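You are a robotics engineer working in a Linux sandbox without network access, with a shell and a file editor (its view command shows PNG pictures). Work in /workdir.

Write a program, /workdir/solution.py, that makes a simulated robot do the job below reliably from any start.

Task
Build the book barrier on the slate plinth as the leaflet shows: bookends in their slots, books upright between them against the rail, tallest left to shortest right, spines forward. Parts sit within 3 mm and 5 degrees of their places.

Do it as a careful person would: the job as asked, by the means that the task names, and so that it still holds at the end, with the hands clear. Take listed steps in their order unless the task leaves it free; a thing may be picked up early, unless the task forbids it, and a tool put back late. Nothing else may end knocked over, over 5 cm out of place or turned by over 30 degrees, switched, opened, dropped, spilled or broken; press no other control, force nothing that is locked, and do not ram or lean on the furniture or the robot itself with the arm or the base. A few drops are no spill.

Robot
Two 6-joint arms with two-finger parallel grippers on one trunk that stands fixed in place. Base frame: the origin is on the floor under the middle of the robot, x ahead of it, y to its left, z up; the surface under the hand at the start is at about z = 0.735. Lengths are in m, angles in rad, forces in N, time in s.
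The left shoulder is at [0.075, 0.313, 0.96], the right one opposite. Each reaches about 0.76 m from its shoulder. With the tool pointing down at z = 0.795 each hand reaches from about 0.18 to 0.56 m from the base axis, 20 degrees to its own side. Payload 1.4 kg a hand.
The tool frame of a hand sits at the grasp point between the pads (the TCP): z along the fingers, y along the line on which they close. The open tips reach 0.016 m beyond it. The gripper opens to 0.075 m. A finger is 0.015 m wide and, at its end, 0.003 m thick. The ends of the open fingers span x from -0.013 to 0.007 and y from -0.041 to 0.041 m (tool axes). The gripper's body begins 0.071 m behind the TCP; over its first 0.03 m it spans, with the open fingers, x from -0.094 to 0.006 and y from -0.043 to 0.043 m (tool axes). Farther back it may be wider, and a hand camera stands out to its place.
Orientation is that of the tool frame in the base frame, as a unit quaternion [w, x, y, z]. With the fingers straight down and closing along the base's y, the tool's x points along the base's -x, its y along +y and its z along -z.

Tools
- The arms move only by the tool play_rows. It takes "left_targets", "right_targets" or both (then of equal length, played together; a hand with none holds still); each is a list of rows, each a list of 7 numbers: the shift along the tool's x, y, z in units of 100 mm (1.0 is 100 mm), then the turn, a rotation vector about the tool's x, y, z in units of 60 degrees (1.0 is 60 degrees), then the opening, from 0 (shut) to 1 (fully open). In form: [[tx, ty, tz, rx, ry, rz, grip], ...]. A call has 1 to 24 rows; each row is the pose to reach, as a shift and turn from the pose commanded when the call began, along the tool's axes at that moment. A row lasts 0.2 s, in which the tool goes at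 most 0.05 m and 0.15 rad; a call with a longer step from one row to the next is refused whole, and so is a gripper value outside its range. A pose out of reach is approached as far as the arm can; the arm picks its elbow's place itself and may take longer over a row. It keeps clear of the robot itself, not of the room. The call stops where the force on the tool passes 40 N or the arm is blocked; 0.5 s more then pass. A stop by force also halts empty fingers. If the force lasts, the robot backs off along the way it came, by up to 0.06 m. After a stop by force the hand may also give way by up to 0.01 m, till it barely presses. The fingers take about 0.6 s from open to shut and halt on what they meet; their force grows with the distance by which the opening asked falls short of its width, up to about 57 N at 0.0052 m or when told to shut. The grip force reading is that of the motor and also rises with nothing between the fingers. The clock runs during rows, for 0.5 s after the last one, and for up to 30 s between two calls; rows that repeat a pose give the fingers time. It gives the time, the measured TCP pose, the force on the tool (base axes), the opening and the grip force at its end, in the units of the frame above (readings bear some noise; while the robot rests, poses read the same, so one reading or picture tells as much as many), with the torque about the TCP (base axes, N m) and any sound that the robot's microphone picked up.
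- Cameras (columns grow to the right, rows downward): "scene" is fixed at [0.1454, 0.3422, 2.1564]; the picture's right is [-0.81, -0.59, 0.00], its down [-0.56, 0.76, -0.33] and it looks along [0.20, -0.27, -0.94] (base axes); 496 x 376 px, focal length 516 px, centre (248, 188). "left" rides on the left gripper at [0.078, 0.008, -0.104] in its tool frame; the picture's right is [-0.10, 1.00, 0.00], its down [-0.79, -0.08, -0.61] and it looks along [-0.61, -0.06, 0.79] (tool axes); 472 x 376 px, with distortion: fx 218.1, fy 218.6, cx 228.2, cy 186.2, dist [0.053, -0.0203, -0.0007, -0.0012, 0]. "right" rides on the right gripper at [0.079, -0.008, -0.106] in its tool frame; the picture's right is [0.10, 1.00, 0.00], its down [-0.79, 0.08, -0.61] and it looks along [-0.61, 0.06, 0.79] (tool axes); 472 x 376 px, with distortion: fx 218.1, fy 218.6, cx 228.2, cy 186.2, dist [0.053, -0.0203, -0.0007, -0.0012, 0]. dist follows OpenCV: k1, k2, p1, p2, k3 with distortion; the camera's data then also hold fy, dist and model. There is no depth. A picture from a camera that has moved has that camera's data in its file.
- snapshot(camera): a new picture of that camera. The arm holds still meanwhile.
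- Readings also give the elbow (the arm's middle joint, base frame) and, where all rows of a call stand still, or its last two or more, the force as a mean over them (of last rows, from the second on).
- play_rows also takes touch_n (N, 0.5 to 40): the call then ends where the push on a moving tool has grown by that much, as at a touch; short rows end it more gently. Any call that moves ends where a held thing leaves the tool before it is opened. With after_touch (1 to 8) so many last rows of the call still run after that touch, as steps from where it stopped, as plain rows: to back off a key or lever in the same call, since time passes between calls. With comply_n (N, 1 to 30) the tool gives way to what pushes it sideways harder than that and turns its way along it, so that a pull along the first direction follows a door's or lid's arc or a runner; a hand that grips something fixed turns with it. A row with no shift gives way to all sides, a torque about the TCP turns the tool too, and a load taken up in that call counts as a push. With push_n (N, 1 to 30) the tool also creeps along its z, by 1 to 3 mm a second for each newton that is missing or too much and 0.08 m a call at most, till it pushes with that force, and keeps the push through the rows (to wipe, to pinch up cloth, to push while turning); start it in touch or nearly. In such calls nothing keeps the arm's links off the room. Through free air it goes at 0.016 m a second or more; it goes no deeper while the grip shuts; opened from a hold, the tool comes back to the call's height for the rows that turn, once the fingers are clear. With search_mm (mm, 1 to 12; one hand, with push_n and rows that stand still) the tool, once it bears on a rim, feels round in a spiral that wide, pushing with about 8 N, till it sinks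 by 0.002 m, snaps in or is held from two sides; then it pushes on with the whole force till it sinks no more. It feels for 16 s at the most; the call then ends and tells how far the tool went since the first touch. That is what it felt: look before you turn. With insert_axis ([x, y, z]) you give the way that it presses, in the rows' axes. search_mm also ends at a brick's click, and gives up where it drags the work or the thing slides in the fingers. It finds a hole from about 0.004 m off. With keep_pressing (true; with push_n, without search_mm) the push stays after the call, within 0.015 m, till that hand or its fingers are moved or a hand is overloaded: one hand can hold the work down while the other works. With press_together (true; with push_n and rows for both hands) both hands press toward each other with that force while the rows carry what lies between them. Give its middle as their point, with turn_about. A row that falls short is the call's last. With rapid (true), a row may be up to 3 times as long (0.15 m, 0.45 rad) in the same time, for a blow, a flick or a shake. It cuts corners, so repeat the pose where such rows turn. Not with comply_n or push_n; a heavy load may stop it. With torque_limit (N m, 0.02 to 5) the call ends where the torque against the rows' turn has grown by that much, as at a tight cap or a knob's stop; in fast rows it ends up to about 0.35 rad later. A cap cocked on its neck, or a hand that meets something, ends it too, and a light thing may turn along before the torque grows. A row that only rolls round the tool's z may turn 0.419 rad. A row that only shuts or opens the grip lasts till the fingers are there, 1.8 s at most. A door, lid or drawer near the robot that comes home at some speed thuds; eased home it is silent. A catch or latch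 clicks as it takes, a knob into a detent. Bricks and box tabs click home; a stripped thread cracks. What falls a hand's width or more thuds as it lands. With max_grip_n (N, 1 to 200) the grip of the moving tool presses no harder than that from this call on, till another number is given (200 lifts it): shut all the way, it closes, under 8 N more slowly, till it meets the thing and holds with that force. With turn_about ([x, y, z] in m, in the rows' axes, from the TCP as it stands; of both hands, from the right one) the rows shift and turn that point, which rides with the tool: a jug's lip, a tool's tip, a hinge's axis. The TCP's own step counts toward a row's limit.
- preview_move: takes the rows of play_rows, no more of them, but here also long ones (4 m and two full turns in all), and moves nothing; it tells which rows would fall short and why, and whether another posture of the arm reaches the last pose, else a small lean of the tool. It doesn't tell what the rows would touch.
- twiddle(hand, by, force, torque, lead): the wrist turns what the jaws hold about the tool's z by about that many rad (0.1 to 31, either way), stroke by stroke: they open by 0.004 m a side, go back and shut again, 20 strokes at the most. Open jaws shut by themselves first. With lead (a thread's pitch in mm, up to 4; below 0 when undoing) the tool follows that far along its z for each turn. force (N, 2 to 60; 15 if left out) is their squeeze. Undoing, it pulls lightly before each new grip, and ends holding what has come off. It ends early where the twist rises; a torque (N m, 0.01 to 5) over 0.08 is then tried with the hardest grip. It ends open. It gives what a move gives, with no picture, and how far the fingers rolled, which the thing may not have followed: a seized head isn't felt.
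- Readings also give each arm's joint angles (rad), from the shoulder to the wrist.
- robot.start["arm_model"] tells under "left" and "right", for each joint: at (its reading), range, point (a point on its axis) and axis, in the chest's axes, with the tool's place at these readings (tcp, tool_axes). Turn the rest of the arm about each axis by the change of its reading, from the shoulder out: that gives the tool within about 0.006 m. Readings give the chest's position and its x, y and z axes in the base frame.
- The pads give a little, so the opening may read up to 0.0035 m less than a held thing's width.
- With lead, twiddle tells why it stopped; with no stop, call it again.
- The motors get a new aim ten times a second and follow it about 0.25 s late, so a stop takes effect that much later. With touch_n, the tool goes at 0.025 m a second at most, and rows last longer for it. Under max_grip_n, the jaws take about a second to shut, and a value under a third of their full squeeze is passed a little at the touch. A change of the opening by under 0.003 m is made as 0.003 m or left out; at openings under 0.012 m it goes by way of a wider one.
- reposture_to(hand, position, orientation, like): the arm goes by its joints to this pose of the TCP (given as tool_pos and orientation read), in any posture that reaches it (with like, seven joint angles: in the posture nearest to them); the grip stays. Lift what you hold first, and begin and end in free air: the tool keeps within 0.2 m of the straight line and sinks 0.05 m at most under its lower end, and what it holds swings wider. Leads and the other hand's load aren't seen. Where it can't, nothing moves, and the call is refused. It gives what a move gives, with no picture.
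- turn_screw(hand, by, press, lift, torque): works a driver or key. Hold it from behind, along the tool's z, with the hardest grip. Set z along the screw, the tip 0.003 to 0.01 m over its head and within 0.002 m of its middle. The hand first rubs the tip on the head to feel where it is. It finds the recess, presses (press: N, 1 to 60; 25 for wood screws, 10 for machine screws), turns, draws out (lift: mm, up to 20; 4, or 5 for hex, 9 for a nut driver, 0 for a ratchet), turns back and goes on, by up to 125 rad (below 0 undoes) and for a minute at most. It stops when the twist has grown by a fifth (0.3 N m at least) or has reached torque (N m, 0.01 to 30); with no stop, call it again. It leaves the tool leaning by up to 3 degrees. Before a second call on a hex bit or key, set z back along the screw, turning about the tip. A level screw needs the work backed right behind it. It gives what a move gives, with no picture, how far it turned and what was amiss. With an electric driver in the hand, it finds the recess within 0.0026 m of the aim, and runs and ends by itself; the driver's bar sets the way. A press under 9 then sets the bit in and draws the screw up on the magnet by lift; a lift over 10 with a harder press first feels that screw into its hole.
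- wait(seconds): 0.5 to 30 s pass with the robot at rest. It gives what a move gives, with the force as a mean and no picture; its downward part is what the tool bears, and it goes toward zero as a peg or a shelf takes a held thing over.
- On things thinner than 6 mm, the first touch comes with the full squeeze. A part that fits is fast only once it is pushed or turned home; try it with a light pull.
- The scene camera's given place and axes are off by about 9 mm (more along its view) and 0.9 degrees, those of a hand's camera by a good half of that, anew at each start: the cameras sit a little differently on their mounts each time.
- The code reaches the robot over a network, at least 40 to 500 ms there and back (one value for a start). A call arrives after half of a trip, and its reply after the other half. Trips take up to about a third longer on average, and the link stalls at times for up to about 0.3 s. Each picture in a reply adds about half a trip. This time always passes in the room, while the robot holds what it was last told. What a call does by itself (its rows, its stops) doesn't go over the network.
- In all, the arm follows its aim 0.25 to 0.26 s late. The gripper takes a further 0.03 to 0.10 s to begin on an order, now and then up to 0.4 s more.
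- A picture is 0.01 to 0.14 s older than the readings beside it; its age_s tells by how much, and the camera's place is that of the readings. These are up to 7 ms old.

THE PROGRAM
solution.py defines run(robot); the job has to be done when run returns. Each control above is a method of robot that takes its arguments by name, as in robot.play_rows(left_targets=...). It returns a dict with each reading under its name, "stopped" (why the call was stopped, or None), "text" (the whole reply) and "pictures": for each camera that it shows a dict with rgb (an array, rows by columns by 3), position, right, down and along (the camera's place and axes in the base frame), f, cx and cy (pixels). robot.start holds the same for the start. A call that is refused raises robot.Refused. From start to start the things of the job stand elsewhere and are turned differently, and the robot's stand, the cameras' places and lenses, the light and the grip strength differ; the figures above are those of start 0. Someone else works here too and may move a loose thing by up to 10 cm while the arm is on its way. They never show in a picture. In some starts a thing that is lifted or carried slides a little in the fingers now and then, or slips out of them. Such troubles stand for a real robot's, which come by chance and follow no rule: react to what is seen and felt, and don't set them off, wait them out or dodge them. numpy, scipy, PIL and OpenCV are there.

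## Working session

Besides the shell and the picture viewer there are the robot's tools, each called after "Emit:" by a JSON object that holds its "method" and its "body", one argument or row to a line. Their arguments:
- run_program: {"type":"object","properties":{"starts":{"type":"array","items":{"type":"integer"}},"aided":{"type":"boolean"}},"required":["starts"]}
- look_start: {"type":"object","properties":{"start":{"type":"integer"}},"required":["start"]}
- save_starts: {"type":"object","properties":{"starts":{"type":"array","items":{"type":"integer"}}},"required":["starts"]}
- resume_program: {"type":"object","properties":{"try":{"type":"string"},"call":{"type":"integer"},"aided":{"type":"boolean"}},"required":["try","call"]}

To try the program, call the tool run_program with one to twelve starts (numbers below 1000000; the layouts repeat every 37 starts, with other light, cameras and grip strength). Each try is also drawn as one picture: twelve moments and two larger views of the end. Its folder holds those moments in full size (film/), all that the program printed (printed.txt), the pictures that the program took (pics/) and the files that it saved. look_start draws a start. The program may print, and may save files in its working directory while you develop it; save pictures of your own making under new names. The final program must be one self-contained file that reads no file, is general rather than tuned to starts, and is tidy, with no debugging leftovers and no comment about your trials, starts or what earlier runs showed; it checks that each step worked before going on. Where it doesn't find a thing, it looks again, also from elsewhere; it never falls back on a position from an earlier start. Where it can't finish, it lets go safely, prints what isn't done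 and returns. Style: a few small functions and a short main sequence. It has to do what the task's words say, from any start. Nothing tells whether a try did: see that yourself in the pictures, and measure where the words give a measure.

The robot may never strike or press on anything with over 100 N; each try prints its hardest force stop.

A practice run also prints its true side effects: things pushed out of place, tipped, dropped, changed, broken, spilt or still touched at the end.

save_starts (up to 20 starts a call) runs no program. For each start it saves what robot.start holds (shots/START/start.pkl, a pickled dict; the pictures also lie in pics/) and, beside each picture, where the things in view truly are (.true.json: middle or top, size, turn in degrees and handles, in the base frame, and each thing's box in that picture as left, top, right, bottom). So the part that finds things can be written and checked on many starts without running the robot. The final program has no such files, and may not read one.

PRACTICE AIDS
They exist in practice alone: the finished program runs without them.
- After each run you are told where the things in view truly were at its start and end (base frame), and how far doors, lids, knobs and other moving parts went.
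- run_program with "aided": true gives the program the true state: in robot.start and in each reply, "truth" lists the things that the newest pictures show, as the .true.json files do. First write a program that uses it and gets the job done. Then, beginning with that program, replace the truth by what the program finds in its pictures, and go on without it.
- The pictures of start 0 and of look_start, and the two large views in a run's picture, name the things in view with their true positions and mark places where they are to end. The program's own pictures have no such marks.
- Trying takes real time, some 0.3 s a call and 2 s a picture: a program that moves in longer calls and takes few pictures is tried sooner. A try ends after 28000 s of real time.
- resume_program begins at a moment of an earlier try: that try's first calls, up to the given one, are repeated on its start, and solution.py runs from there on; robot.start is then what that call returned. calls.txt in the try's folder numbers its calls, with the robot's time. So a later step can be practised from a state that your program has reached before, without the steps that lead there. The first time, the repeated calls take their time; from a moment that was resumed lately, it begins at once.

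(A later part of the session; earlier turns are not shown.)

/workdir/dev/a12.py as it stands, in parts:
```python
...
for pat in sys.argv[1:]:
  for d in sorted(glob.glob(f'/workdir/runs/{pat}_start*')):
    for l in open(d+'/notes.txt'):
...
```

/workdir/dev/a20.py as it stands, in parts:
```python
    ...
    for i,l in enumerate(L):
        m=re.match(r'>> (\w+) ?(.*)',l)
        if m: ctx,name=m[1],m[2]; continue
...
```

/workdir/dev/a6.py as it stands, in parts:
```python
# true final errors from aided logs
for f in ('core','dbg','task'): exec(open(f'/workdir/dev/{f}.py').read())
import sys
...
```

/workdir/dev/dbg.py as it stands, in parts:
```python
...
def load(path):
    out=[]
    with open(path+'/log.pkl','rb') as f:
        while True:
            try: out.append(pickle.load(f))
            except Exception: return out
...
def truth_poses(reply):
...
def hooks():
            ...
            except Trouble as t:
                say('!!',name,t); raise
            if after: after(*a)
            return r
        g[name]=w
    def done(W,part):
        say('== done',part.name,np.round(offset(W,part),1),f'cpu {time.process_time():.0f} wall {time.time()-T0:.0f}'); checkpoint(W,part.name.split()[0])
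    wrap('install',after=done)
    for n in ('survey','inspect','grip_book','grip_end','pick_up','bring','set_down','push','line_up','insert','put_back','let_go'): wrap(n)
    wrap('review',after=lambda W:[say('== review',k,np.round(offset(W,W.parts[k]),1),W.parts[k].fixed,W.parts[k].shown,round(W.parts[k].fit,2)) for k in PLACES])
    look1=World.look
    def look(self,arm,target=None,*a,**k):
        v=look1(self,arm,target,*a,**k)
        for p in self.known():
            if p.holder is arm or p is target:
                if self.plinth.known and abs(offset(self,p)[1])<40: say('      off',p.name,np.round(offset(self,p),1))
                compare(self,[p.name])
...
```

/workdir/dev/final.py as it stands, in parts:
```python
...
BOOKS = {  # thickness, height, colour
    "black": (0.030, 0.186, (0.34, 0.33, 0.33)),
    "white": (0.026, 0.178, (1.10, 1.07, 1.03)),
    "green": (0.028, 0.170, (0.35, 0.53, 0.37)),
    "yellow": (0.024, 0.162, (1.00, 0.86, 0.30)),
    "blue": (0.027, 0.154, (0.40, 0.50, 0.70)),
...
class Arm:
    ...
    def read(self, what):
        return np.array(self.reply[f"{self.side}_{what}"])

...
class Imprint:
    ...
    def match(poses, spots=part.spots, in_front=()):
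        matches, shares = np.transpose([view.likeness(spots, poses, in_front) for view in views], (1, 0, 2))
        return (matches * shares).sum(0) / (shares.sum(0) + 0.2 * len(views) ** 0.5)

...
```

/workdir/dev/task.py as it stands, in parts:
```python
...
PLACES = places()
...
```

```bash
cd /workdir && sed -n 172,262p runs/038_start10/notes.txt | grep -v "^#[0-9]* [lr] at" | cut -c1-170
```

```text
PRINT Starting over with the left bookend: the left bookend has slipped in the fingers.
>> put_back left bookend
>> let_go left bookend
>> inspect left bookend
#96 look left placed=True plih:36/0.87/0.37 whie:105/0.73/0.43 yelw:130/0.66/0.61 blue:75/0.79/0.45 bron:70/0.78/0.39 lefd:104/0.61/0.77
      off left bookend [ 7.5  3.2 13.   0.   0.   2.9]
      left bookend: est [  2.7 122.6 106.5] rot [0.  0.  2.9]  true [ -5. 119.  93.] yaw 0.0 tilt 0  diff [ 7.7  3.6 13.5]
>> grip_end left bookend
#99 look left placed=True plih:98/0.84/0.50 whie:33/0.77/0.24 yelw:136/0.65/0.74 bron:57/0.72/0.45 lefd:81/0.77/0.69
      off left bookend [ 4.9 -0.  13.   0.   0.   1.8]
      left bookend: est [  0.1 119.4 106.5] rot [0.  0.  1.8]  true [ -5. 119.  93.] yaw 0.0 tilt 0  diff [ 5.1  0.4 13.5]
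>> pick_up left bookend
#104 look left placed=True plih:96/0.78/0.57 yelw:140/0.80/0.69 lefd:67/0.83/0.74?
      off left bookend [ 4.8 -0.6 13.1 -0.2  0.1  1.5]
      left bookend: est [  0.1 119.1 106.6] rot [-0.2  0.1  1.5]  true [ -5. 119.  93.] yaw 1.0 tilt 0  diff [ 5.1  0.1 13.6]
FAULT weak 3.566443065766236
      imprint 0.87 SLID [ 5.5 -0.  -4.6  0.  -2.1 -0. ]
#106 look left placed=True plih:95/0.80/0.58 whie:13/1.00/0.35 yelw:144/0.65/0.64 bron:24/0.70/0.36 lefd:68/0.94/0.73?
      off left bookend [ 3.3  0.5 16.5  0.2 -0.6  1.3]
      left bookend: est [ -2.5 119.6 110. ] rot [ 0.2 -0.6  1.3]  true [ -7. 119.  96.] yaw 1.0 tilt 2  diff [ 4.5  0.6 14. ]
>> insert left bookend
>> bring left bookend
      imprint 0.81 SLID [ 1.   0.  -2.8 -0.  -0.5  0. ]
#108 look left placed=True plih:63/0.87/0.87 whie:18/0.94/0.30 yelw:96/0.72/0.47 bron:52/0.74/0.50 lefd:68/0.85/0.74?
      off left bookend [ 4.7 -0.5 60.8  0.2 -1.   1.6]
      left bookend: est [ -1.5 118.6 154.2] rot [ 0.2 -1.   1.6]  true [ -6. 118. 141.] yaw 1.0 tilt 2  diff [ 4.5  0.6 13.2]
      imprint 0.81 
#110 look left placed=True plih:77/0.89/0.51 whie:33/0.79/0.31 yelw:96/0.79/0.53 bron:61/0.74/0.58 lefd:66/0.91/0.70?
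      off left bookend [-9.  24.8 63.1 -0.2  3.9  0.1]
      left bookend: est [ -8.3 144.5 156.5] rot [-0.2  3.9  0.1]  true [-14. 144. 143.] yaw -1.0 tilt 3  diff [ 5.7  0.5 13.5]
      imprint 0.83 
#112 look left placed=True plih:78/0.90/0.55 whie:27/0.81/0.18 yelw:125/0.82/0.46 bron:81/0.82/0.59 lefd:67/0.88/0.74?
      off left bookend [-6.7 23.2 39.8 -0.5  3.3  0. ]
      left bookend: est [ -6.7 143.3 133.2] rot [-0.5  3.3  0. ]  true [-13. 143. 120.] yaw -1.0 tilt 2  diff [ 6.3  0.3 13.2]
      imprint 0.87 
#114 look left placed=True plih:95/0.82/0.50 whie:30/0.82/0.23 yelw:131/0.78/0.64 bron:87/0.84/0.59 lefd:67/0.88/0.76?
      off left bookend [-8.6 14.6 34.  -7.9  4.6 -0. ]
      left bookend: est [ -6.8 145.3 126.5] rot [-7.9  4.6 -0. ]  true [-13. 143. 114.] yaw 0.0 tilt 9  diff [ 6.2  2.3 12.5]
      imprint 0.86 
#119 look left placed=True plih:103/0.82/0.61 whie:19/0.89/0.44 yelw:146/0.80/0.65 bron:62/0.72/0.57 lefd:67/0.80/0.76?
      off left bookend [-4.5  1.  24.1 -7.2  3.2  0.5]
      left bookend: est [ -4.7 130.7 116.8] rot [-7.2  3.2  0.5]  true [-12. 130. 104.] yaw 0.0 tilt 8  diff [ 7.3  0.7 12.8]
      imprint 0.96 SLID [-7.9  0.   2.3  0.   2.7 -0. ]
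#123 look left placed=True plih:92/0.82/0.57 yelw:133/0.63/0.58 bron:15/0.56/0.35 lefd:68/0.91/0.67?
      off left bookend [ 7.7 -1.  14.4 -0.4  0.6  0.4]
      left bookend: est [  3.8 119.  107.9] rot [-0.4  0.6  0.4]  true [ -3. 119.  95.] yaw 0.0 tilt 2  diff [ 6.8 -0.  12.9]
      imprint 0.96 SLID [0.3 0.  0.3 0.  0.  0. ]
#125 look left placed=True plih:92/0.82/0.63 yelw:134/0.74/0.62 bron:16/0.73/0.15 lefd:66/0.84/0.70?
      off left bookend [ 9.1 -0.8 14.   0.1 -1.2  0.8]
      left bookend: est [  2.6 118.5 107.4] rot [ 0.1 -1.2  0.8]  true [ -4. 119.  94.] yaw 1.0 tilt 0  diff [ 6.6 -0.5 13.4]
      imprint 0.96 SLID [-0.9  0.  -0.6 -0.   0.4  0. ]
#127 look left placed=True plih:92/0.83/0.64 yelw:132/0.74/0.65 bron:14/0.84/0.04 lefd:66/0.90/0.74?
      off left bookend [ 9.  -0.8 13.1 -0.3 -1.3 -0.5]
      left bookend: est [  2.4 119.1 106.6] rot [-0.3 -1.3 -0.5]  true [ -4. 119.  93.] yaw -1.0 tilt 0  diff [ 6.4  0.1 13.6]
      imprint 0.97 
#129 look left placed=True plih:90/0.81/0.67 yelw:135/0.76/0.63 bron:13/0.96/0.10 lefd:64/0.91/0.71?
      off left bookend [ 8.7 -1.3 13.2 -0.6 -1.3 -0. ]
      left bookend: est [  2.1 119.  106.7] rot [-0.6 -1.3 -0. ]  true [ -4. 119.  94.] yaw 0.0 tilt 0  diff [ 6.1 -0.  12.7]
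      imprint 0.95 
#132 look left placed=True plih:93/0.81/0.59 whie:28/0.84/0.17 yelw:132/0.76/0.65 bron:81/0.81/0.61 lefd:67/0.90/0.73?
      off left bookend [-8.3 12.9 34.5 -7.8  4.1 -0.2]
      left bookend: est [ -7.3 143.5 127. ] rot [-7.8  4.1 -0.2]  true [-15. 142. 114.] yaw 0.0 tilt 9  diff [ 7.7  1.5 13. ]
```

```bash
cd /workdir && for s in 9 22 98; do echo "== $s"; grep -n "FAULT\|== done\|== review\|PRINT" runs/038_start$s/notes.txt | sed 's/cpu.*//; s/  */ /g' | cut -c1-60 | awk '{printf "%s | ", $0} END {print ""}'; done
```

```text
== 9
67:PRINT Starting over with the left bookend: stopped in row | 148:== done left bookend [-0. -0.1 0.8 0.1 -0.3 -0.2]  | 226:== done black [ 0. -0.7 0. 0. 0. 0. ]  | 275:FAULT open rows 0 3 of 4 | 311:== done white [-0. 0.6 0. 0. 0. -0. ]  | 360:FAULT open rows 0 2 of 4 | 412:FAULT open rows 0 2 of 6 | 559:== done green [ 0. -1.8 0. 0. 0. 0. ]  | 643:== done yellow [ 0. -0.5 0. 0. 0. 0. ]  | 719:== done blue [ 0. -0.6 0. 0. 0. 0. ]  | 763:FAULT open rows 0 4 of 4 | 825:FAULT open rows 0 4 of 4 | 904:== done pink [ 0. -1.5 0. 0. 0. -0. ]  | 1112:== done brown [ 0. 1.4 0. 0. 0. -0. ]  | 1201:== done orange [ 0. -1.2 0. 0. 0. 0. ]  | 1276:== done right bookend [ 0. -0.1 -0.5 -0.4 0.3 -0. ]  | 1285:== review left bookend [ 1.1 0.6 0.9 -0. 0.3 -0.1] True | 1286:== review black [-0.4 -0.1 0. 0. 0. -0.5] True 137 0.79 | 1287:== review white [-0.9 0.8 0. 0. 0. -0.9] True 119 0.65 | 1288:== review green [-0.9 -0.7 0. 0. 0. -0.1] True 102 0.8 | 1289:== review yellow [-0.7 0.7 0. 0. 0. -0.2] True 104 0.54 | 1290:== review blue [-0.7 0.6 0. 0. 0. -0.3] True 110 0.49 | 1291:== review pink [-1.3 -1. 0. 0. 0. 0.1] True 91 0.35 | 1292:== review brown [-1.4 3.3 0. 0. 0. -0.3] True 75 0.64 | 1293:== review orange [-1.4 0.3 0. 0. 0. -0.2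] True 106 0.67 | 1294:== review right bookend [ 1.2 -0.5 -0.1 -0.1 -0.1 -0. ] | 1296:PRINT Not seen in place: brown. | 
== 22
56:FAULT open rows 2 4 of 8 | 61:PRINT Starting over with the left bookend: the left booke | 142:== done left bookend [ 0. -0.1 0.5 -0.2 0.1 -0.1]  | 308:== done black [ 0. -0.9 0. 0. 0. 0. ]  | 368:FAULT open rows 0 2 of 4 | 410:== done white [ 0. 0.3 0. 0. 0. -0. ]  | 453:FAULT open rows 0 4 of 4 | 552:FAULT weak 4.986115564079337 | 595:== done green [0. 0.2 0. 0. 0. 0. ]  | 644:FAULT open rows 0 4 of 4 | 691:FAULT weak 3.1772517975318535 | 734:== done yellow [ 0. -0.3 0. 0. 0. 0. ]  | 781:FAULT open rows 0 4 of 4 | 876:== done blue [ 0. 0.7 0. 0. 0. -0. ]  | 957:FAULT open rows 0 2 of 5 | 1045:== done pink [ 0. -0.9 0. 0. 0. 0. ]  | 1304:== done brown [-0. 0.5 0. 0. 0. -0. ]  | 1322:FAULT open rows 0 4 of 5 | 1327:PRINT Starting over with the orange: the orange has sli | 1348:FAULT open rows 0 2 of 5 | 1572:== done orange [0. 0.5 0. 0. 0. 0. ]  | 1647:== done right bookend [ 0. -0.1 -0.5 -0.2 0.1 -0.5]  | 1656:== review left bookend [ 1.8 0.2 1.2 -0. 0.3 -0.4] True | 1657:== review black [ 0.4 -0.4 0. 0. 0. -0.6] True 132 0.8 | 1658:== review white [-0.4 -0.1 0. 0. 0. -1.6] True 113 0.74 | 1659:== review green [-0.7 1.2 -0. 0. 0. -0.4] True 102 0.62 | 1660:== review yellow [ 2.3 1.4 -0. 0. 0. -0.1] True 94 0.34 | 1661:== review blue [-1. 1.7 -0. 0. 0. 0.2] True 105 0.72 | 1662:== review pink [-1.3 -0.2 0. 0. 0. -0.1] True 96 0.44 | 1663:== review brown [-1.3 1.8 0. 0. 0. 0.4] True 98 0.53 | 1664:== review orange [-1.5 0.7 0. 0. 0. -0.1] True 95 0.73 | 1665:== review right bookend [ 1. -0.6 -0. 0.1 -0.2 -0.5] Tr | 1667:PRINT The barrier stands; all parts are in place. | 
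== 98
113:== done left bookend [ 0. -0.2 0.6 0.1 0. -0.2]  | 162:FAULT open rows 0 4 of 4 | 325:== done black [ 0. -1.1 0. 0. 0. 0. ]  | 402:== done white [-0. 0.4 0. -0. -0. 0. ]  | 421:FAULT weak 3.742046259374561 | 485:== done green [ 0. -0.1 0. 0. -0. -0. ]  | 572:FAULT open rows 0 4 of 5 | 585:PRINT Starting over with the yellow: the yellow has slip | 599:PRINT Starting over with the yellow: the right arm canno | 689:== done yellow [ 0. 0.6 0. 0. -0. 0. ]  | 763:== done blue [0. 0.7 0. 0. 0. 0. ]  | 781:FAULT open rows 0 3 of 5 | 845:FAULT open rows 0 4 of 5 | 941:== done pink [ 0. -1.7 0. 0. 0. 0. ]  | 972:FAULT open rows 8 3 of 13 | 976:PRINT Starting over with the brown: the brown has slippe | 1040:FAULT open rows 0 3 of 4 | 1119:FAULT open rows 0 2 of 5 | 1199:== done brown [0. 0.5 0. 0. 0. 0. ]  | 1217:FAULT open rows 0 3 of 5 | 1225:PRINT Starting over with the orange: stopped in row 3 ( | 1314:FAULT open rows 0 4 of 4 | 1366:FAULT open rows 0 4 of 4 | 1405:FAULT weak 5.522646860097678 | 1440:== done orange [0. 0.8 0. 0. 0. 0. ]  | 1514:== done right bookend [-0.1 0. -0.6 -0.3 0.4 -0.2]  | 1523:== review left bookend [ 0. 0.1 1.1 0. 0.5 -0.4] True 4 | 1524:== review black [-0.6 -1.1 0. -0. -0. -0.3] True 134 0. | 1525:== review white [-1.1 -0.1 0. -0. -0. -0.4] True 117 0. | 1526:== review green [-1.1 -0.2 0. -0. -0. 0.4] True 100 0.8 | 1527:== review yellow [-1. 0.7 0. -0. -0. 0.2] True 95 0.6 | 1528:== review blue [-1.1 0.6 0. -0. -0. -0. ] True 106 0.67 | 1529:== review pink [-1.4 -0.9 0. -0. -0. 0.1] True 96 0.38 | 1530:== review brown [-1.7 1.9 0. 0. 0. 0.2] True 96 0.31 | 1531:== review orange [-1.6 1.2 0. 0. 0. 0.2] True 91 0.72 | 1532:== review right bookend [ 0.6 -0.3 0. 0. 0. -0. ] True  | 1534:PRINT The barrier stands; all parts are in place. | 
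```

```bash
cd /workdir && cat > dev/a22.py <<'EOF'
for f in ('core','dbg','task'): exec(open(f'/workdir/dev/{f}.py').read())
import sys,collections
order=list(PLACES); S=collections.defaultdict(float); N=collections.Counter(); big=[]
for pat in sys.argv[1:]:
  for d in sorted(glob.glob(f'/workdir/runs/{pat}_start*')):
    phase={}; cur=None; part=None; k=0; redo=0; side={}
    for l in open(d+'/notes.txt'):
        m=re.match(r'>> (\w+) ?(.*)',l)
        if m:
            if m[1]=='install': part=m[2].strip(); redo=0
            if m[1]=='line_up': redo=1
            cur=m[1]+('2' if redo and m[1] in('set_down','grip_book','pick_up','let_go') else ''); k=0; continue
        m=re.match(r'#(\d+) ([lr]) at',l)
        if m: k+=1; phase[int(m[1])]=(cur,k,part,m[2])
    n=0; last={}
    for name,kw,r in load(d)[1:]:
        if name=='note': continue
        n+=1; T=truth_poses(r)
        if n in phase: ph=phase[n]
        elif n>1 and 'ph' in dir(): pass
        for b,t in T.items():
            y=t['centre'][1]
            if b in BOOKS and b in last and ph[2] in order and order.index(b)<order.index(ph[2]) and abs(y-last[b])<0.006:
                c,k,p,s=ph
                key=(c,('hop1.%d'%k if k<=3 else 'later.%d'%((k-1)%3+1)) if c.startswith('set_down') else k if c in('push','pick_up2') else '',s)
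                S[key]+=(y-last[b])*1000
            last[b]=y
    for v in phase.values():
        c,k,p,s=v; N[(c,('hop1.%d'%k if k<=3 else 'later.%d'%((k-1)%3+1)) if c.startswith('set_down') else k if c in('push','pick_up2') else '',s)]+=1
for k in sorted(S,key=lambda k:-abs(S[k]))[:22]: print(k,round(S[k]),'mm over',N[k],'calls')
print('total',round(sum(S.values())))
EOF
python dev/a22.py 027 028 029 031 036 037
```

```text
Traceback (most recent call last):
  File "/workdir/dev/a22.py", line 29, in <module>
    c,k,p,s=v; N[(c,('hop1.%d'%k if k<=3 else 'later.%d'%((k-1)%3+1)) if c.startswith('set_down') else k if c in('push','pick_up2') else '',s)]+=1
                                                                         ^^^^^^^^^^^^
AttributeError: 'NoneType' object has no attribute 'startswith'
```

```bash
cd /workdir && sed -i "s/cur=None; part=None/cur=''; part=None/" dev/a22.py && python dev/a22.py 027 028 029 031 036 037
```

```text
('pick_up2', 2, 'l') 41 mm over 97 calls
('bring', '', 'r') 38 mm over 2050 calls
('set_down', 'later.1', 'l') 31 mm over 222 calls
('set_down', 'later.2', 'l') 11 mm over 222 calls
('let_go', '', 'r') -9 mm over 573 calls
('set_down', 'hop1.2', 'r') 7 mm over 220 calls
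('set_down', 'later.3', 'r') 6 mm over 149 calls
('let_go', '', 'l') -5 mm over 526 calls
('set_down', 'hop1.3', 'l') 4 mm over 217 calls
('set_down2', 'later.1', 'l') 4 mm over 77 calls
('set_down', 'later.3', 'l') 4 mm over 222 calls
('pick_up2', 1, 'r') 3 mm over 110 calls
('pick_up2', 2, 'r') -3 mm over 110 calls
('pick_up', '', 'r') -2 mm over 574 calls
('set_down', 'later.2', 'r') 2 mm over 149 calls
('let_go2', '', 'r') -2 mm over 286 calls
('set_down2', 'later.2', 'r') 2 mm over 91 calls
('set_down', 'hop1.2', 'l') 2 mm over 217 calls
('push', 2, 'l') 1 mm over 529 calls
('push', 3, 'l') -1 mm over 529 calls
('set_down', 'hop1.3', 'r') -1 mm over 220 calls
('set_down', 'later.1', 'r') -1 mm over 149 calls
total 136
```

```bash
cd /workdir && cat > dev/a23.py <<'EOF'
for f in ('core','dbg','task'): exec(open(f'/workdir/dev/{f}.py').read())
import sys,collections
R=collections.defaultdict(list)
for pat in sys.argv[1:]:
  for d in sorted(glob.glob(f'/workdir/runs/{pat}_start*')):
    cur=''; k=0; redo=0
    for l in open(d+'/notes.txt'):
        m=re.match(r'>> (\w+) ?(.*)',l)
        if m:
            if m[1]=='install': part=m[2].strip(); redo=0
            if m[1]=='line_up': redo=1
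            cur=m[1]+('2' if redo and m[1] in('set_down','grip_book','pick_up','let_go') else ''); k=0; continue
        m=re.match(r'#(\d+) ([lr]) at \[.*?\] (err \[(.*?)\] \[(.*?)\])?',l)
        if m:
            k+=1
            if m[3] and part in BOOKS:
                e=np.array((m[4]+' '+m[5]).split(),float)
                if cur.startswith('pick_up') and k==2: R[cur,m[2]].append(e)
                if cur.startswith('set_down'): R['set_down',('hop1.%d'%k if k<=3 else 'later.%d'%((k-1)%3+1)),m[2]].append(e)
for k in sorted(R): e=np.array(R[k]); print(k,len(e),'mean',np.median(e,0).round(1),'sd',(1.48*np.median(abs(e-np.median(e,0)),0)).round(1))
EOF
python dev/a23.py 027 028 029 031 036 037
```

```text
('pick_up', 'l') 232 mean [-0.5 -0.  -1.8  0.   0.2  0. ] sd [0.9 0.7 1.  0.1 0.3 0.1]
('pick_up', 'r') 232 mean [-0.6 -0.2 -1.7  0.   0.1  0. ] sd [1.  0.7 1.  0.1 0.1 0.1]
('pick_up2', 'l') 97 mean [-0.5 -0.4 -3.   0.1  0.2  0. ] sd [0.7 0.6 0.9 0.1 0.1 0.1]
('pick_up2', 'r') 110 mean [-0.3 -0.7 -4.4 -0.4  0.1  0. ] sd [0.6 0.6 1.8 0.1 0.1 0.1]
('set_down', 'hop1.1', 'l') 313 mean [-0.2 -0.3 -0.7  0.1  0.1  0. ] sd [1.  0.7 2.1 0.3 0.1 0.1]
('set_down', 'hop1.1', 'r') 329 mean [-0.2 -1.2 -0.3 -0.1  0.2  0.1] sd [1.3 1.2 2.1 0.3 0.3 0.1]
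('set_down', 'hop1.2', 'l') 313 mean [ 0.3 -1.4  1.7 -0.2 -0.2  0.1] sd [0.9 0.7 1.8 0.1 0.1 0.1]
('set_down', 'hop1.2', 'r') 329 mean [-0.2 -1.6  1.3  0.   0.2  0.1] sd [0.9 0.7 1.2 0.1 0.1 0.1]
('set_down', 'hop1.3', 'l') 313 mean [-0.9 -0.8  1.4  0.   0.1 -0.2] sd [0.9 0.7 0.4 0.1 0.1 0.1]
('set_down', 'hop1.3', 'r') 329 mean [-0.8 -1.5  1.5 -0.2  0.3  0.1] sd [0.7 0.6 0.4 0.1 0.1 0.1]
('set_down', 'later.1', 'l') 299 mean [-0.3  0.6 -1.5  0.   0.1  0. ] sd [1.  1.  1.8 0.3 0.1 0.1]
('set_down', 'later.1', 'r') 240 mean [-0.2  0.  -3.4 -0.2  0.  -0.1] sd [1.2 1.2 1.8 0.3 0.1 0.1]
('set_down', 'later.2', 'l') 299 mean [ 0.1 -1.6  2.1 -0.2 -0.2  0.1] sd [0.9 0.9 1.3 0.1 0.1 0.1]
('set_down', 'later.2', 'r') 240 mean [-0.1 -1.9  2.2 -0.1  0.   0. ] sd [1.  1.3 1.8 0.3 0.1 0.1]
('set_down', 'later.3', 'l') 299 mean [-0.8 -1.   2.  -0.1  0.  -0.1] sd [0.9 1.2 0.4 0.1 0.1 0.1]
('set_down', 'later.3', 'r') 240 mean [-0.7 -1.8  2.1 -0.2  0.2  0. ] sd [1.  1.2 0.5 0.1 0.1 0.1]
```

```bash
cd /workdir; cat dev/task.py
```

```text
# ---------------------------------------------------------------- getting about

CELL, HEADROOM, TALLEST = 0.004, 0.025, 0.21
CAMERA = box((0.06, 0.096), (-0.024, 0.024), (-0.124, -0.086))
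LOOKOUTS = (((0.34, 0.08, 1.02), 15, 0), ((0.40, 0.04, 1.0), 28, 25), ((0.30, 0.22, 1.0), 30, 0),
            ((0.32, 0.40, 1.03), 22, -15))  # the left hand's position, pitch and yaw
BY_CLARITY = ("yellow", "orange", "blue", "green", "pink", "brown", "black", "white", "left bookend", "right bookend")


def shifted(T, x=0.0, y=0.0, z=0.0):
    return frame((x, y, z)) @ T


def raised(T, z):
    return shifted(T, z=z - T[2, 3])


def cells(points):
    return tuple(np.moveaxis(((points[..., :2] + (0, 0.8)) / CELL).astype(int).clip(0, 399), -1, 0))


def skyline(world):
    """A map of how high things stand, widened by a margin; a missing part might stand anywhere."""
    heights = np.full((400, 400), BOARD_Z + TALLEST * bool(world.missing()))
    for part in world.known():
        if not part.holder:
            points = carry(part.pose(), part.edges[:, :3])
            np.maximum.at(heights, cells(points), points[:, 2])
    return cv2.dilate(heights, np.ones((9, 9)))


def route(world, arm, goal):
    """The stops on the shortest way to a pose that leads the hand over all that stands between;
    a load is lifted straight up and carried level and low."""
    start, heights = arm.tool(), skyline(world)
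    bulk = [((corners[:, None] + corners) / 2).reshape(-1, 3) for corners in (*arm.solids(), CAMERA)]
    bulk += [carry(inv(start) @ part.pose(), part.edges[::5, :3]) for part in world.known() if part.holder is arm]
    bulk = np.unique(np.vstack(bulk).round(3), axis=0)

    def level(A, B):
        points = np.linspace(carry(raised(A, 0), bulk), carry(raised(B, 0), bulk), int(gap(A, B) / 0.02) + 2)
        return (heights[cells(points)] - points[..., 2]).max() + HEADROOM

    middle, routes = start @ frame(*np.split(coords(inv(start) @ goal) / 2, 2)), []
    around = box(np.arange(-0.15, 0.16, 0.05), np.arange(-0.2, 0.21, 0.04), [0])
    for via in (start, goal, *[shifted(middle, *step) for step in around if middle[0, 3] + step[0] > 0.32]):
        first, second = max(level(start, via), start[2, 3]), max(level(via, goal), goal[2, 3])
        levels = (first, second) if arm.loads else (max(first, second),)
        stops = [raised(start, first), *[raised(via, z) for z in levels], raised(goal, second)]
        points = np.array([start, *stops, goal])[:, :3, 3]
        above = points[1:, 2] + points[:-1, 2] - 2 * points[:, 2].min()
        routes.append((norm(np.diff(points, axis=0), axis=1) @ (1 + 5 * bool(arm.loads) * above), stops))
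    for _, stops in sorted(routes, key=lambda way: way[0]):
        stops = [T for T, last in zip(stops, [start, *stops]) if min(gap(T, last), gap(T, goal)) > 5 * MM]
        if all(arm.solve(T)[1] for T in stops):
            return stops
    raise Trouble(f"the {arm.side} arm finds no free way")


def travel(world, arm, goal, opening=None, within=10 * MM):
    for stop in route(world, arm, goal):
        arm.go(stop, 10 * MM)
    arm.go(goal, within, opening)


def nearer_arm(world, part):
    return world.arms["left" if part.pose()[1, 3] > world.plinth.pose()[1, 3] else "right"]


def clear_hands(world):
    """Puts down whatever the hands hold and takes them out of the way."""
    for part in world.known():
        if part.holder:
            put_back(world, part.holder, part)
    for arm in world.arms.values():
        aside, arm.loads = hand((0.30, arm.sign * 0.38, 1.03), 40), []
        if arm.opening == 0:
            arm.set_opening(0.045)
        if gap(arm.tool(), aside) > 0.08:
            if not arm.solve(raised(arm.tool(), 1.0))[1]:  # stretched too far to rise
                arm.move(shifted(arm.tool(), -0.05, 0, 0.02))
            travel(world, arm, aside, OPEN)


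# ---------------------------------------------------------------- finding the parts

def measure(world, arm, part, spread, likeness):
    """Looks for a part that may be off by so much, and forgets its place if it is not there."""
    in_row = (np.abs(offset(world, part)[:2]) < (40, 8)).all()
    least = 0.35 if in_row else 0.44 if part.name == "black" else 0.55  # hidden and dark edges show less
    world.doubt(part, spread)
    view = world.look(arm, part, least, 0.02 if in_row else likeness if part.name in BOOKS else 0.38)
    part.known = part.sure
    return view


def confirm(world, arm, part, spread):
    """Makes sure that a part right before the hand is still there."""
    measure(world, arm, part, spread, 0.07)
    if not part.sure:
        raise Trouble(f"the {part.name} is not where it was")


def viewpoint(part):
    """Where a hand sees a part best: a book from above its spine, a bookend from the side."""
    over = hand((-0.086, 0, 0.225), 30) if part.name in BOOKS else hand((-0.045, -0.05, 0.21), 45, 35)
    return frame(part.pose()[:3, 3]) @ over


def inspect(world, part):
    """Looks at a part from close by, follows it up if it stands elsewhere, or else forgets its place."""
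    arm, views = nearer_arm(world, part), []
    for _ in range(3):
        with suppress(Trouble):
            travel(world, arm, viewpoint(part), OPEN)
        views.append(measure(world, arm, part, (10, 4, 0, 0, 0, 4), 0.25))
        if part.sure or not world.find(views, part):
            return
    part.known = False


def survey(world, shift):
    """Looks over the table with both hands, from lookouts shifted by so much, and searches for the missing parts."""
    plinth, views = world.plinth, []
    for arm in world.arms.values():
        clear_hands(world)
        for (x, y, z), pitch, yaw in LOOKOUTS:
            travel(world, arm, hand((x + shift, arm.sign * (y + shift), z), pitch, arm.sign * yaw), OPEN)
            view = world.look(arm)
            if not plinth.known and world.find([view], plinth):
                plinth.known = plinth.sure = view.placed = world.fuse(view, [plinth], least=0.55)
            elif plinth.known and not view.placed:
                view.placed = world.reorient(view, plinth)
            views.append(view)
    found = [part for part in map(world.parts.get, BY_CLARITY) if not part.known and world.find(views, part)]
    for part in sorted(found, key=lambda part: abs(abs(part.pose()[1, 3] - plinth.pose()[1, 3]) - 0.29)):
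        if part.name in BOOKS and not part.sure:
            inspect(world, part)


def locate(world, part, shift):
    """Searches the table for all that is missing, and makes sure of where this part stands."""
    if world.missing():
        survey(world, shift)
    if part.known:
        inspect(world, part)
    if world.missing():
        raise Trouble(f"cannot find the {', '.join(world.missing())}")


# ---------------------------------------------------------------- handling

def places():
    """Where the parts belong, in the plinth's frame and in the leaflet's order."""
    found, y = {"left bookend": frame((SLOT_X, SLOT_Y, PLINTH_TOP - SLOT_DEPTH))}, SLOT_Y - END_THICKNESS / 2
    slack = (2 * y - sum(book[0] for book in BOOKS.values())) / (len(BOOKS) + 1)
    for name, (thickness, _, _) in BOOKS.items():
        y -= slack + thickness
        found[name] = frame((RAIL_X - BOOK_DEPTH / 2, y + thickness / 2, PLINTH_TOP))
    return found | {"right bookend": shifted(found["left bookend"], y=-2 * SLOT_Y)}


PLACES = places()


def offset(world, part):
    """How a part lies against its place, in mm and degrees."""
    return coords(inv(world.plinth.pose() @ PLACES[part.name]) @ part.pose()) / np.repeat([MM, DEG], 3)


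def in_place(world, part):
    return part.known and (np.abs(offset(world, part)) < (3, 3, 3.5, 5, 5, 5)).all()


def standing(world, T):
    """The upright pose on the plinth or the board under this one."""
    on_plinth = (np.abs((inv(world.plinth.pose()) @ T)[:2, 3]) < (0.066, 0.146)).all()
    return frame((*T[:2, 3], BOARD_Z + PLINTH_TOP * on_plinth), (0, 0, np.arctan2(T[1, 0], T[0, 0])))


def weight(part):
    return 5600 * np.prod(part.size) if part.name in BOOKS else 5.4


def bear(arm, part, push=(0, 0, 0), at=(0, 0, 0)):
    """Lets the arm's commands allow for a held part's weight, and for a push that it is to give with a point of it."""
    middle = (0, 0, part.size[2] / 2) if part.name in BOOKS else (0.009, 0, 0.07)
    points = carry(inv(arm.tool()) @ part.pose(), np.array([middle, at]))
    arm.loads = list(zip(-np.array([(0, 0, weight(part)), push]), points))


def bringing(arm, part, T):
    """The tool's pose that brings the held part to this pose."""
    return T @ inv(part.pose()) @ arm.tool()


def grips(arm, part):
    return abs(arm.read("grip_width") - part.size[1]) < 3.5 * MM


def pick_up(world, arm, part):
    """Shuts the hand on a part, which the pads centre but do not turn, and sees that it comes up."""
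    arm.set_opening(0)
    if not grips(arm, part):
        raise Trouble(f"the hand did not close on the {part.name}")
    part.origin, part.imprint, inside = part.pose(), None, inv(arm.tool()) @ part.pose()
    world.put(part, inside @ frame((0, inv(inside)[1, 3], 0)), (0.7, 0.4, 0.5, 0.7, 0.3, 0.3), arm)
    part.imprint = Imprint(world.look(arm), part)
    bear(arm, part)
    arm.move(shifted(arm.tool(), z=0.016), pace=0.01)
    world.loosen(arm, 0.2 * DEG)
    world.look(arm)


def bring(world, arm, part, place):
    """Carries the held part to a pose over the plinth, and watches it in the fingers at each stop."""
    for _ in range(8):
        goal, grip = bringing(arm, part, world.plinth.pose() @ place), part.T
        for stop in (*route(world, arm, goal), goal):
            bear(arm, part)
            arm.move(stop)
            world.look(arm)
            if gap(part.T, grip) > 3 * MM:
                break
            arm.close_in(stop, 8 * MM)
        else:
            return
    raise Trouble(f"the {part.name} keeps sliding")


def let_go(world, arm, part):
    """Opens the hand on a part that stands."""
    arm.loads, T = [], standing(world, part.pose())
    arm.set_opening(part.size[1] + 0.016)
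    world.put(part, T, (2, 0.7, 0, 0, 0, 0.7))


def grounded(world, part):
    """Whether a held part is so low and upright that it can be stood down where it is."""
    T, floor = part.pose(), standing(world, part.pose())[2, 3] if part.name in BOOKS else BOARD_Z
    return carry(T, part.edges[:, :3])[:, 2].min() < floor + 0.01 and T[2, 2] > np.cos(18 * DEG)


def carry_back(world, arm, part):
    """Takes a held part to where it came from or, a bookend, behind the plinth; as upright as the wrist allows."""
    spot, heel = part.origin, frame((part.size[0] / 2, 0, 0))
    if part.name not in BOOKS and norm((part.pose() - spot)[:2, 3]) > 0.025:
        spot = world.plinth.pose() @ frame((0.135, 0.155 * arm.sign, 0))
    tilt = max(np.arccos(-bringing(arm, part, spot)[2, 2]) - 62 * DEG, 0)
    bear(arm, part)
    travel(world, arm, bringing(arm, part, shifted(spot, z=0.01) @ heel @ frame(turn=(0, tilt, 0)) @ inv(heel)))


def put_back(world, arm, part):
    """Stands a part down by feel, if it is still in the fingers, and lets it go."""
    if grips(arm, part):
        with suppress(Trouble):
            if not grounded(world, part):
                carry_back(world, arm, part)
        with suppress(Trouble):
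            arm.loads, over, height = [], arm.tool(), np.inf
            while arm.tool()[2, 3] < height - 2 * MM:
                height = arm.tool()[2, 3]
                arm.move(raised(over, height - 0.01), pace=0.01)
            arm.move(arm.tool(), pace=0.01)
    let_go(world, arm, part)


# ---------------------------------------------------------------- books

PITCH, GRIP_HEIGHT, FINGERTIP = 48, 0.108, 0.017  # at this pitch the tips lie so far ahead of the TCP
GRIPPABLE = 24  # mm that a book has to stick out of the row


def at_spine(book, depth, lift=0.0):
    """The tool's pose with the TCP so deep inside a book's spine."""
    return book.pose() @ hand((depth - BOOK_DEPTH / 2, 0, GRIP_HEIGHT + lift), PITCH)


def grip_book(world, arm, book):
    confirm(world, arm, book, (6, 3, 0, 0, 0, 0.3))
    arm.go(at_spine(book, 0.006), 2.5 * MM, book.size[1] + 0.016, pace=0.012)
    pick_up(world, arm, book)


def stick_out(arm, book):
    """How far to stand a held book out of the row: the fingers stay clear of its neighbour, with room for a push."""
    return max((inv(book.pose()) @ arm.tool())[0, 3] + BOOK_DEPTH / 2 + FINGERTIP + 0.005, 0.035)


def set_down(world, arm, book):
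    """Stands the held book in its lane, in small hops until it is right."""
    correction = np.array([0, 1.5, 0, 0, 0, 0])
    for hop in range(9):
        out = stick_out(arm, book)
        target = shifted(PLACES[book.name], -out) @ frame(*np.split(correction * np.repeat([MM, DEG], 3), 2))
        goal = bringing(arm, book, world.plinth.pose() @ target)
        bear(arm, book)
        arm.move(shifted(goal, 0, -0.006, 0.01))
        arm.move(goal, pace=0.005)
        arm.loads = []
        arm.move(shifted(goal, z=-0.002), pace=0.01)
        seen = world.look(arm).placed
        off = offset(world, book) + (out / MM, 0, 0, 0, 0, 0)
        if seen and (np.abs(off) < np.multiply((3, 0.7, 2.5, 1.2, 2.5, 1.2), 1 + 0.2 * hop)).all():
            break
        correction -= 0.65 * off.clip(-4, 4) * (1, 1, 0, 1, 0, 1)
    let_go(world, arm, book)
    arm.go(at_spine(book, -FINGERTIP - 0.008), 3 * MM, pace=0.015)
    world.look(arm, book)
    if not book.sure or abs(offset(world, book)[1]) > 3:
        raise Trouble(f"the {book.name} book does not stand in its lane")


def push(world, arm, book, to):
    """Pushes a standing book with two fingertips, which square it, to so many mm beyond its place, and looks at it."""
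    place, touch = world.plinth.pose() @ PLACES[book.name], inv(book.pose()) @ at_spine(book, -FINGERTIP)
    x, y = offset(world, book)[:2] * MM
    arm.go(at_spine(book, -FINGERTIP - 0.005), 2 * MM, 0.012)
    arm.loads = [(np.array([-0.5 * weight(book), 0, 0]), np.array([-0.007, 0, 0.016]))]
    arm.move(shifted(place @ touch, to * MM, y), pace=0.005)
    felt, arm.loads = coords(inv(place) @ arm.tool() @ inv(touch)), []
    world.put(book, place @ frame((min(max(felt[0], x), 0), y, 0), (0, 0, felt[5] * (to < 0))), (2, 1, 0, 0, 0, 0.2))
    arm.move(at_spine(book, -FINGERTIP - 0.012, 0.004), pace=0.015)
    world.look(arm, book, 0.35)
    if not book.sure:
        raise Trouble(f"the {book.name} book is not where it was pushed")


def line_up(world, arm, book):
    """Squares a book that sticks out of the row, which shows where it heads, and stands it anew until that is right."""
    for within in (0.9, 1.2, 1.5, 2):
        push(world, arm, book, offset(world, book)[0] + 6)
        ahead, aside, *_, turn = offset(world, book)
        if abs(aside + turn * DEG * 45) < within or ahead > -GRIPPABLE:
            return
        arm.set_opening(book.size[1] + 0.016)
        grip_book(world, arm, book)
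        set_down(world, arm, book)


def place_book(world, book):
    arm, (ahead, aside, *_) = nearer_arm(world, book), offset(world, book)
    travel(world, arm, at_spine(book, -0.028, 0.012), book.size[1] + 0.016, 4 * MM)
    if ahead < -GRIPPABLE or abs(aside) > 8:
        grip_book(world, arm, book)
        bring(world, arm, book, shifted(PLACES[book.name], -0.035, -0.022, 0.026))
        set_down(world, arm, book)
        line_up(world, arm, book)
    else:
        confirm(world, arm, book, (3, 1.5, 0, 0, 0, 0.3))
    push(world, arm, book, 4)
    if offset(world, book)[0] < -2:
        raise Trouble(f"the {book.name} book is not at the rail")
    at_rail = shifted(PLACES[book.name], y=offset(world, book)[1] * MM)
    world.put(book, world.plinth.pose() @ at_rail, (0.3, 0.5, 0, 0, 0, 0.2))
    book.sure = True


# ---------------------------------------------------------------- bookends

def grip_end(world, arm, end):
    travel(world, arm, end.pose() @ hand((-0.02, 0, END_HEIGHT + 0.005), 45), OPEN, 4 * MM)
    confirm(world, arm, end, (2, 3, 0, 0, 0, 1))
    arm.go(end.pose() @ hand((0.017, 0, END_HEIGHT - 0.009), 45), 2 * MM, 0.04, pace=0.012)
    pick_up(world, arm, end)


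def tilted(sign, x, y, z, pitch=4, lean=8, yaw=0):
    """A bookend's pose, tipped back and outward, with its lowest corner so many mm back, outward and up
    from that corner of the slot's rim."""
    corner = frame((0.045, sign * END_THICKNESS / 2, 0))
    at = frame((SLOT_X + x * MM, sign * (SLOT_Y + y * MM), PLINTH_TOP + z * MM))
    return at @ corner @ frame(turn=DEG * np.array([-sign * lean, pitch, yaw])) @ inv(corner)


def insert(world, arm, end):
    """Drops a corner of the held bookend into its slot, presses it into the slot's corner and sets it upright."""
    def press(pose, back=0.0, outward=0.0, down=2.0):
        bear(arm, end, (back, arm.sign * outward, -down), (0.045, arm.sign * END_THICKNESS / 2, 0))
        arm.move(bringing(arm, end, world.plinth.pose() @ tilted(arm.sign, *pose)), pace=0.005)

    foot = box((-0.045, 0.045), (-END_THICKNESS / 2, END_THICKNESS / 2), [0])
    beside = tilted(arm.sign, -8, 26, 23, lean=0)  # tipped back, it would land on its heel and stay standing
    if arm.side == "right":  # with the books gone, it can leave its holder lengthwise
        bring(world, arm, end, shifted(beside, y=min(offset(world, end)[1] + 26, 0) * MM))
    bring(world, arm, end, beside)
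    for inward, outward in ((5, 1.5), (8, 2), (3, 2.5), (12, 2.5), (18, 2)):
        press((-8, 14, 18), down=0)
        world.look(arm)
        press((-8, 5, 6), down=0)
        press((-8, -inward, 4), down=0)
        press((-8, -inward, -1), down=1.5)
        press((-8, 0, -4, 4, 7), outward=outward)
        world.look(arm)
        press((0, 0, -5, 4, 3), back=2.5, outward=0.3)
        press((0, 0, -7, 2, 1), back=2)
        for yaw, back in ((0, 0), (1.5, 2), (-1.5, 2), (0, -1)):
            press((0, 0, -8, 0, 0, yaw), back)
            world.look(arm)
            if carry(inv(world.plinth.pose()) @ end.pose(), foot)[:, 2].max() < PLINTH_TOP - 4 * MM:
                return
        bear(arm, end)
        arm.move(shifted(arm.tool(), z=0.018))
    raise Trouble(f"the {end.name} does not go into its slot")


def place_end(world, end):
    arm = world.arms[end.name.split()[0]]
    if not in_place(world, end):
        grip_end(world, arm, end)
        insert(world, arm, end)
        bear(arm, end)
        arm.move(arm.tool(), pace=0.005)
        arm.set_opening(END_THICKNESS + 0.016)
        arm.loads = []
        world.put(end, world.plinth.pose() @ PLACES[end.name], (0.4, 0.4, 0.4, 0.4, 0.4, 0.4))
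        arm.move(shifted(arm.tool(), -0.03, 0, 0.04))
    travel(world, arm, viewpoint(end), OPEN)
    world.doubt(end, (0, 0, 3, 1, 1, 0))
    world.look(arm, end)
    if not (end.sure and in_place(world, end)):
        raise Trouble(f"the {end.name} is not seated")


# ---------------------------------------------------------------- the job

def install(world, part):
    """Gets a part into its place, starting over where a step fails."""
    for shift in (0, 0.02, -0.02, 0.04) * 3:
        try:
            clear_hands(world)
            locate(world, part, shift)
            (place_book if part.name in BOOKS else place_end)(world, part)
            part.fixed = True
            return
        except Trouble as trouble:
            print(f"Starting over with the {part.name}: {trouble}.")
    raise Trouble(f"the {part.name} could not be placed")


def review(world):
    """Measures the finished row once more from above, each half with the hand on its side."""
    for arm in world.arms.values():
        clear_hands(world)
        travel(world, arm, world.plinth.pose() @ hand((-0.086, arm.sign * 0.06, 0.25), 30), OPEN)
        half = [world.parts[name] for name, place in PLACES.items() if place[1, 3] * arm.sign > 0]
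        for part in half:
            world.doubt(part, (1.5, 0.4, 0, 0, 0, 0))
        view = world.look(arm)
        for part in half:
            part.fixed = part.sure or world.fuse(view, [part], least=0.3) or part.match > 0.2


def run(robot):
    world = World(robot)
    try:
        for name in PLACES:
            install(world, world.parts[name])
        review(world)
    except (Trouble, robot.Refused) as trouble:
        print(f"Stopped: {trouble}.")
    with suppress(Trouble, robot.Refused):
        clear_hands(world)
    undone = [name for name in PLACES if not (world.parts[name].fixed and in_place(world, world.parts[name]))]
    print(f"Not seen in place: {', '.join(undone)}." if undone else "The barrier stands; all parts are in place.")
```

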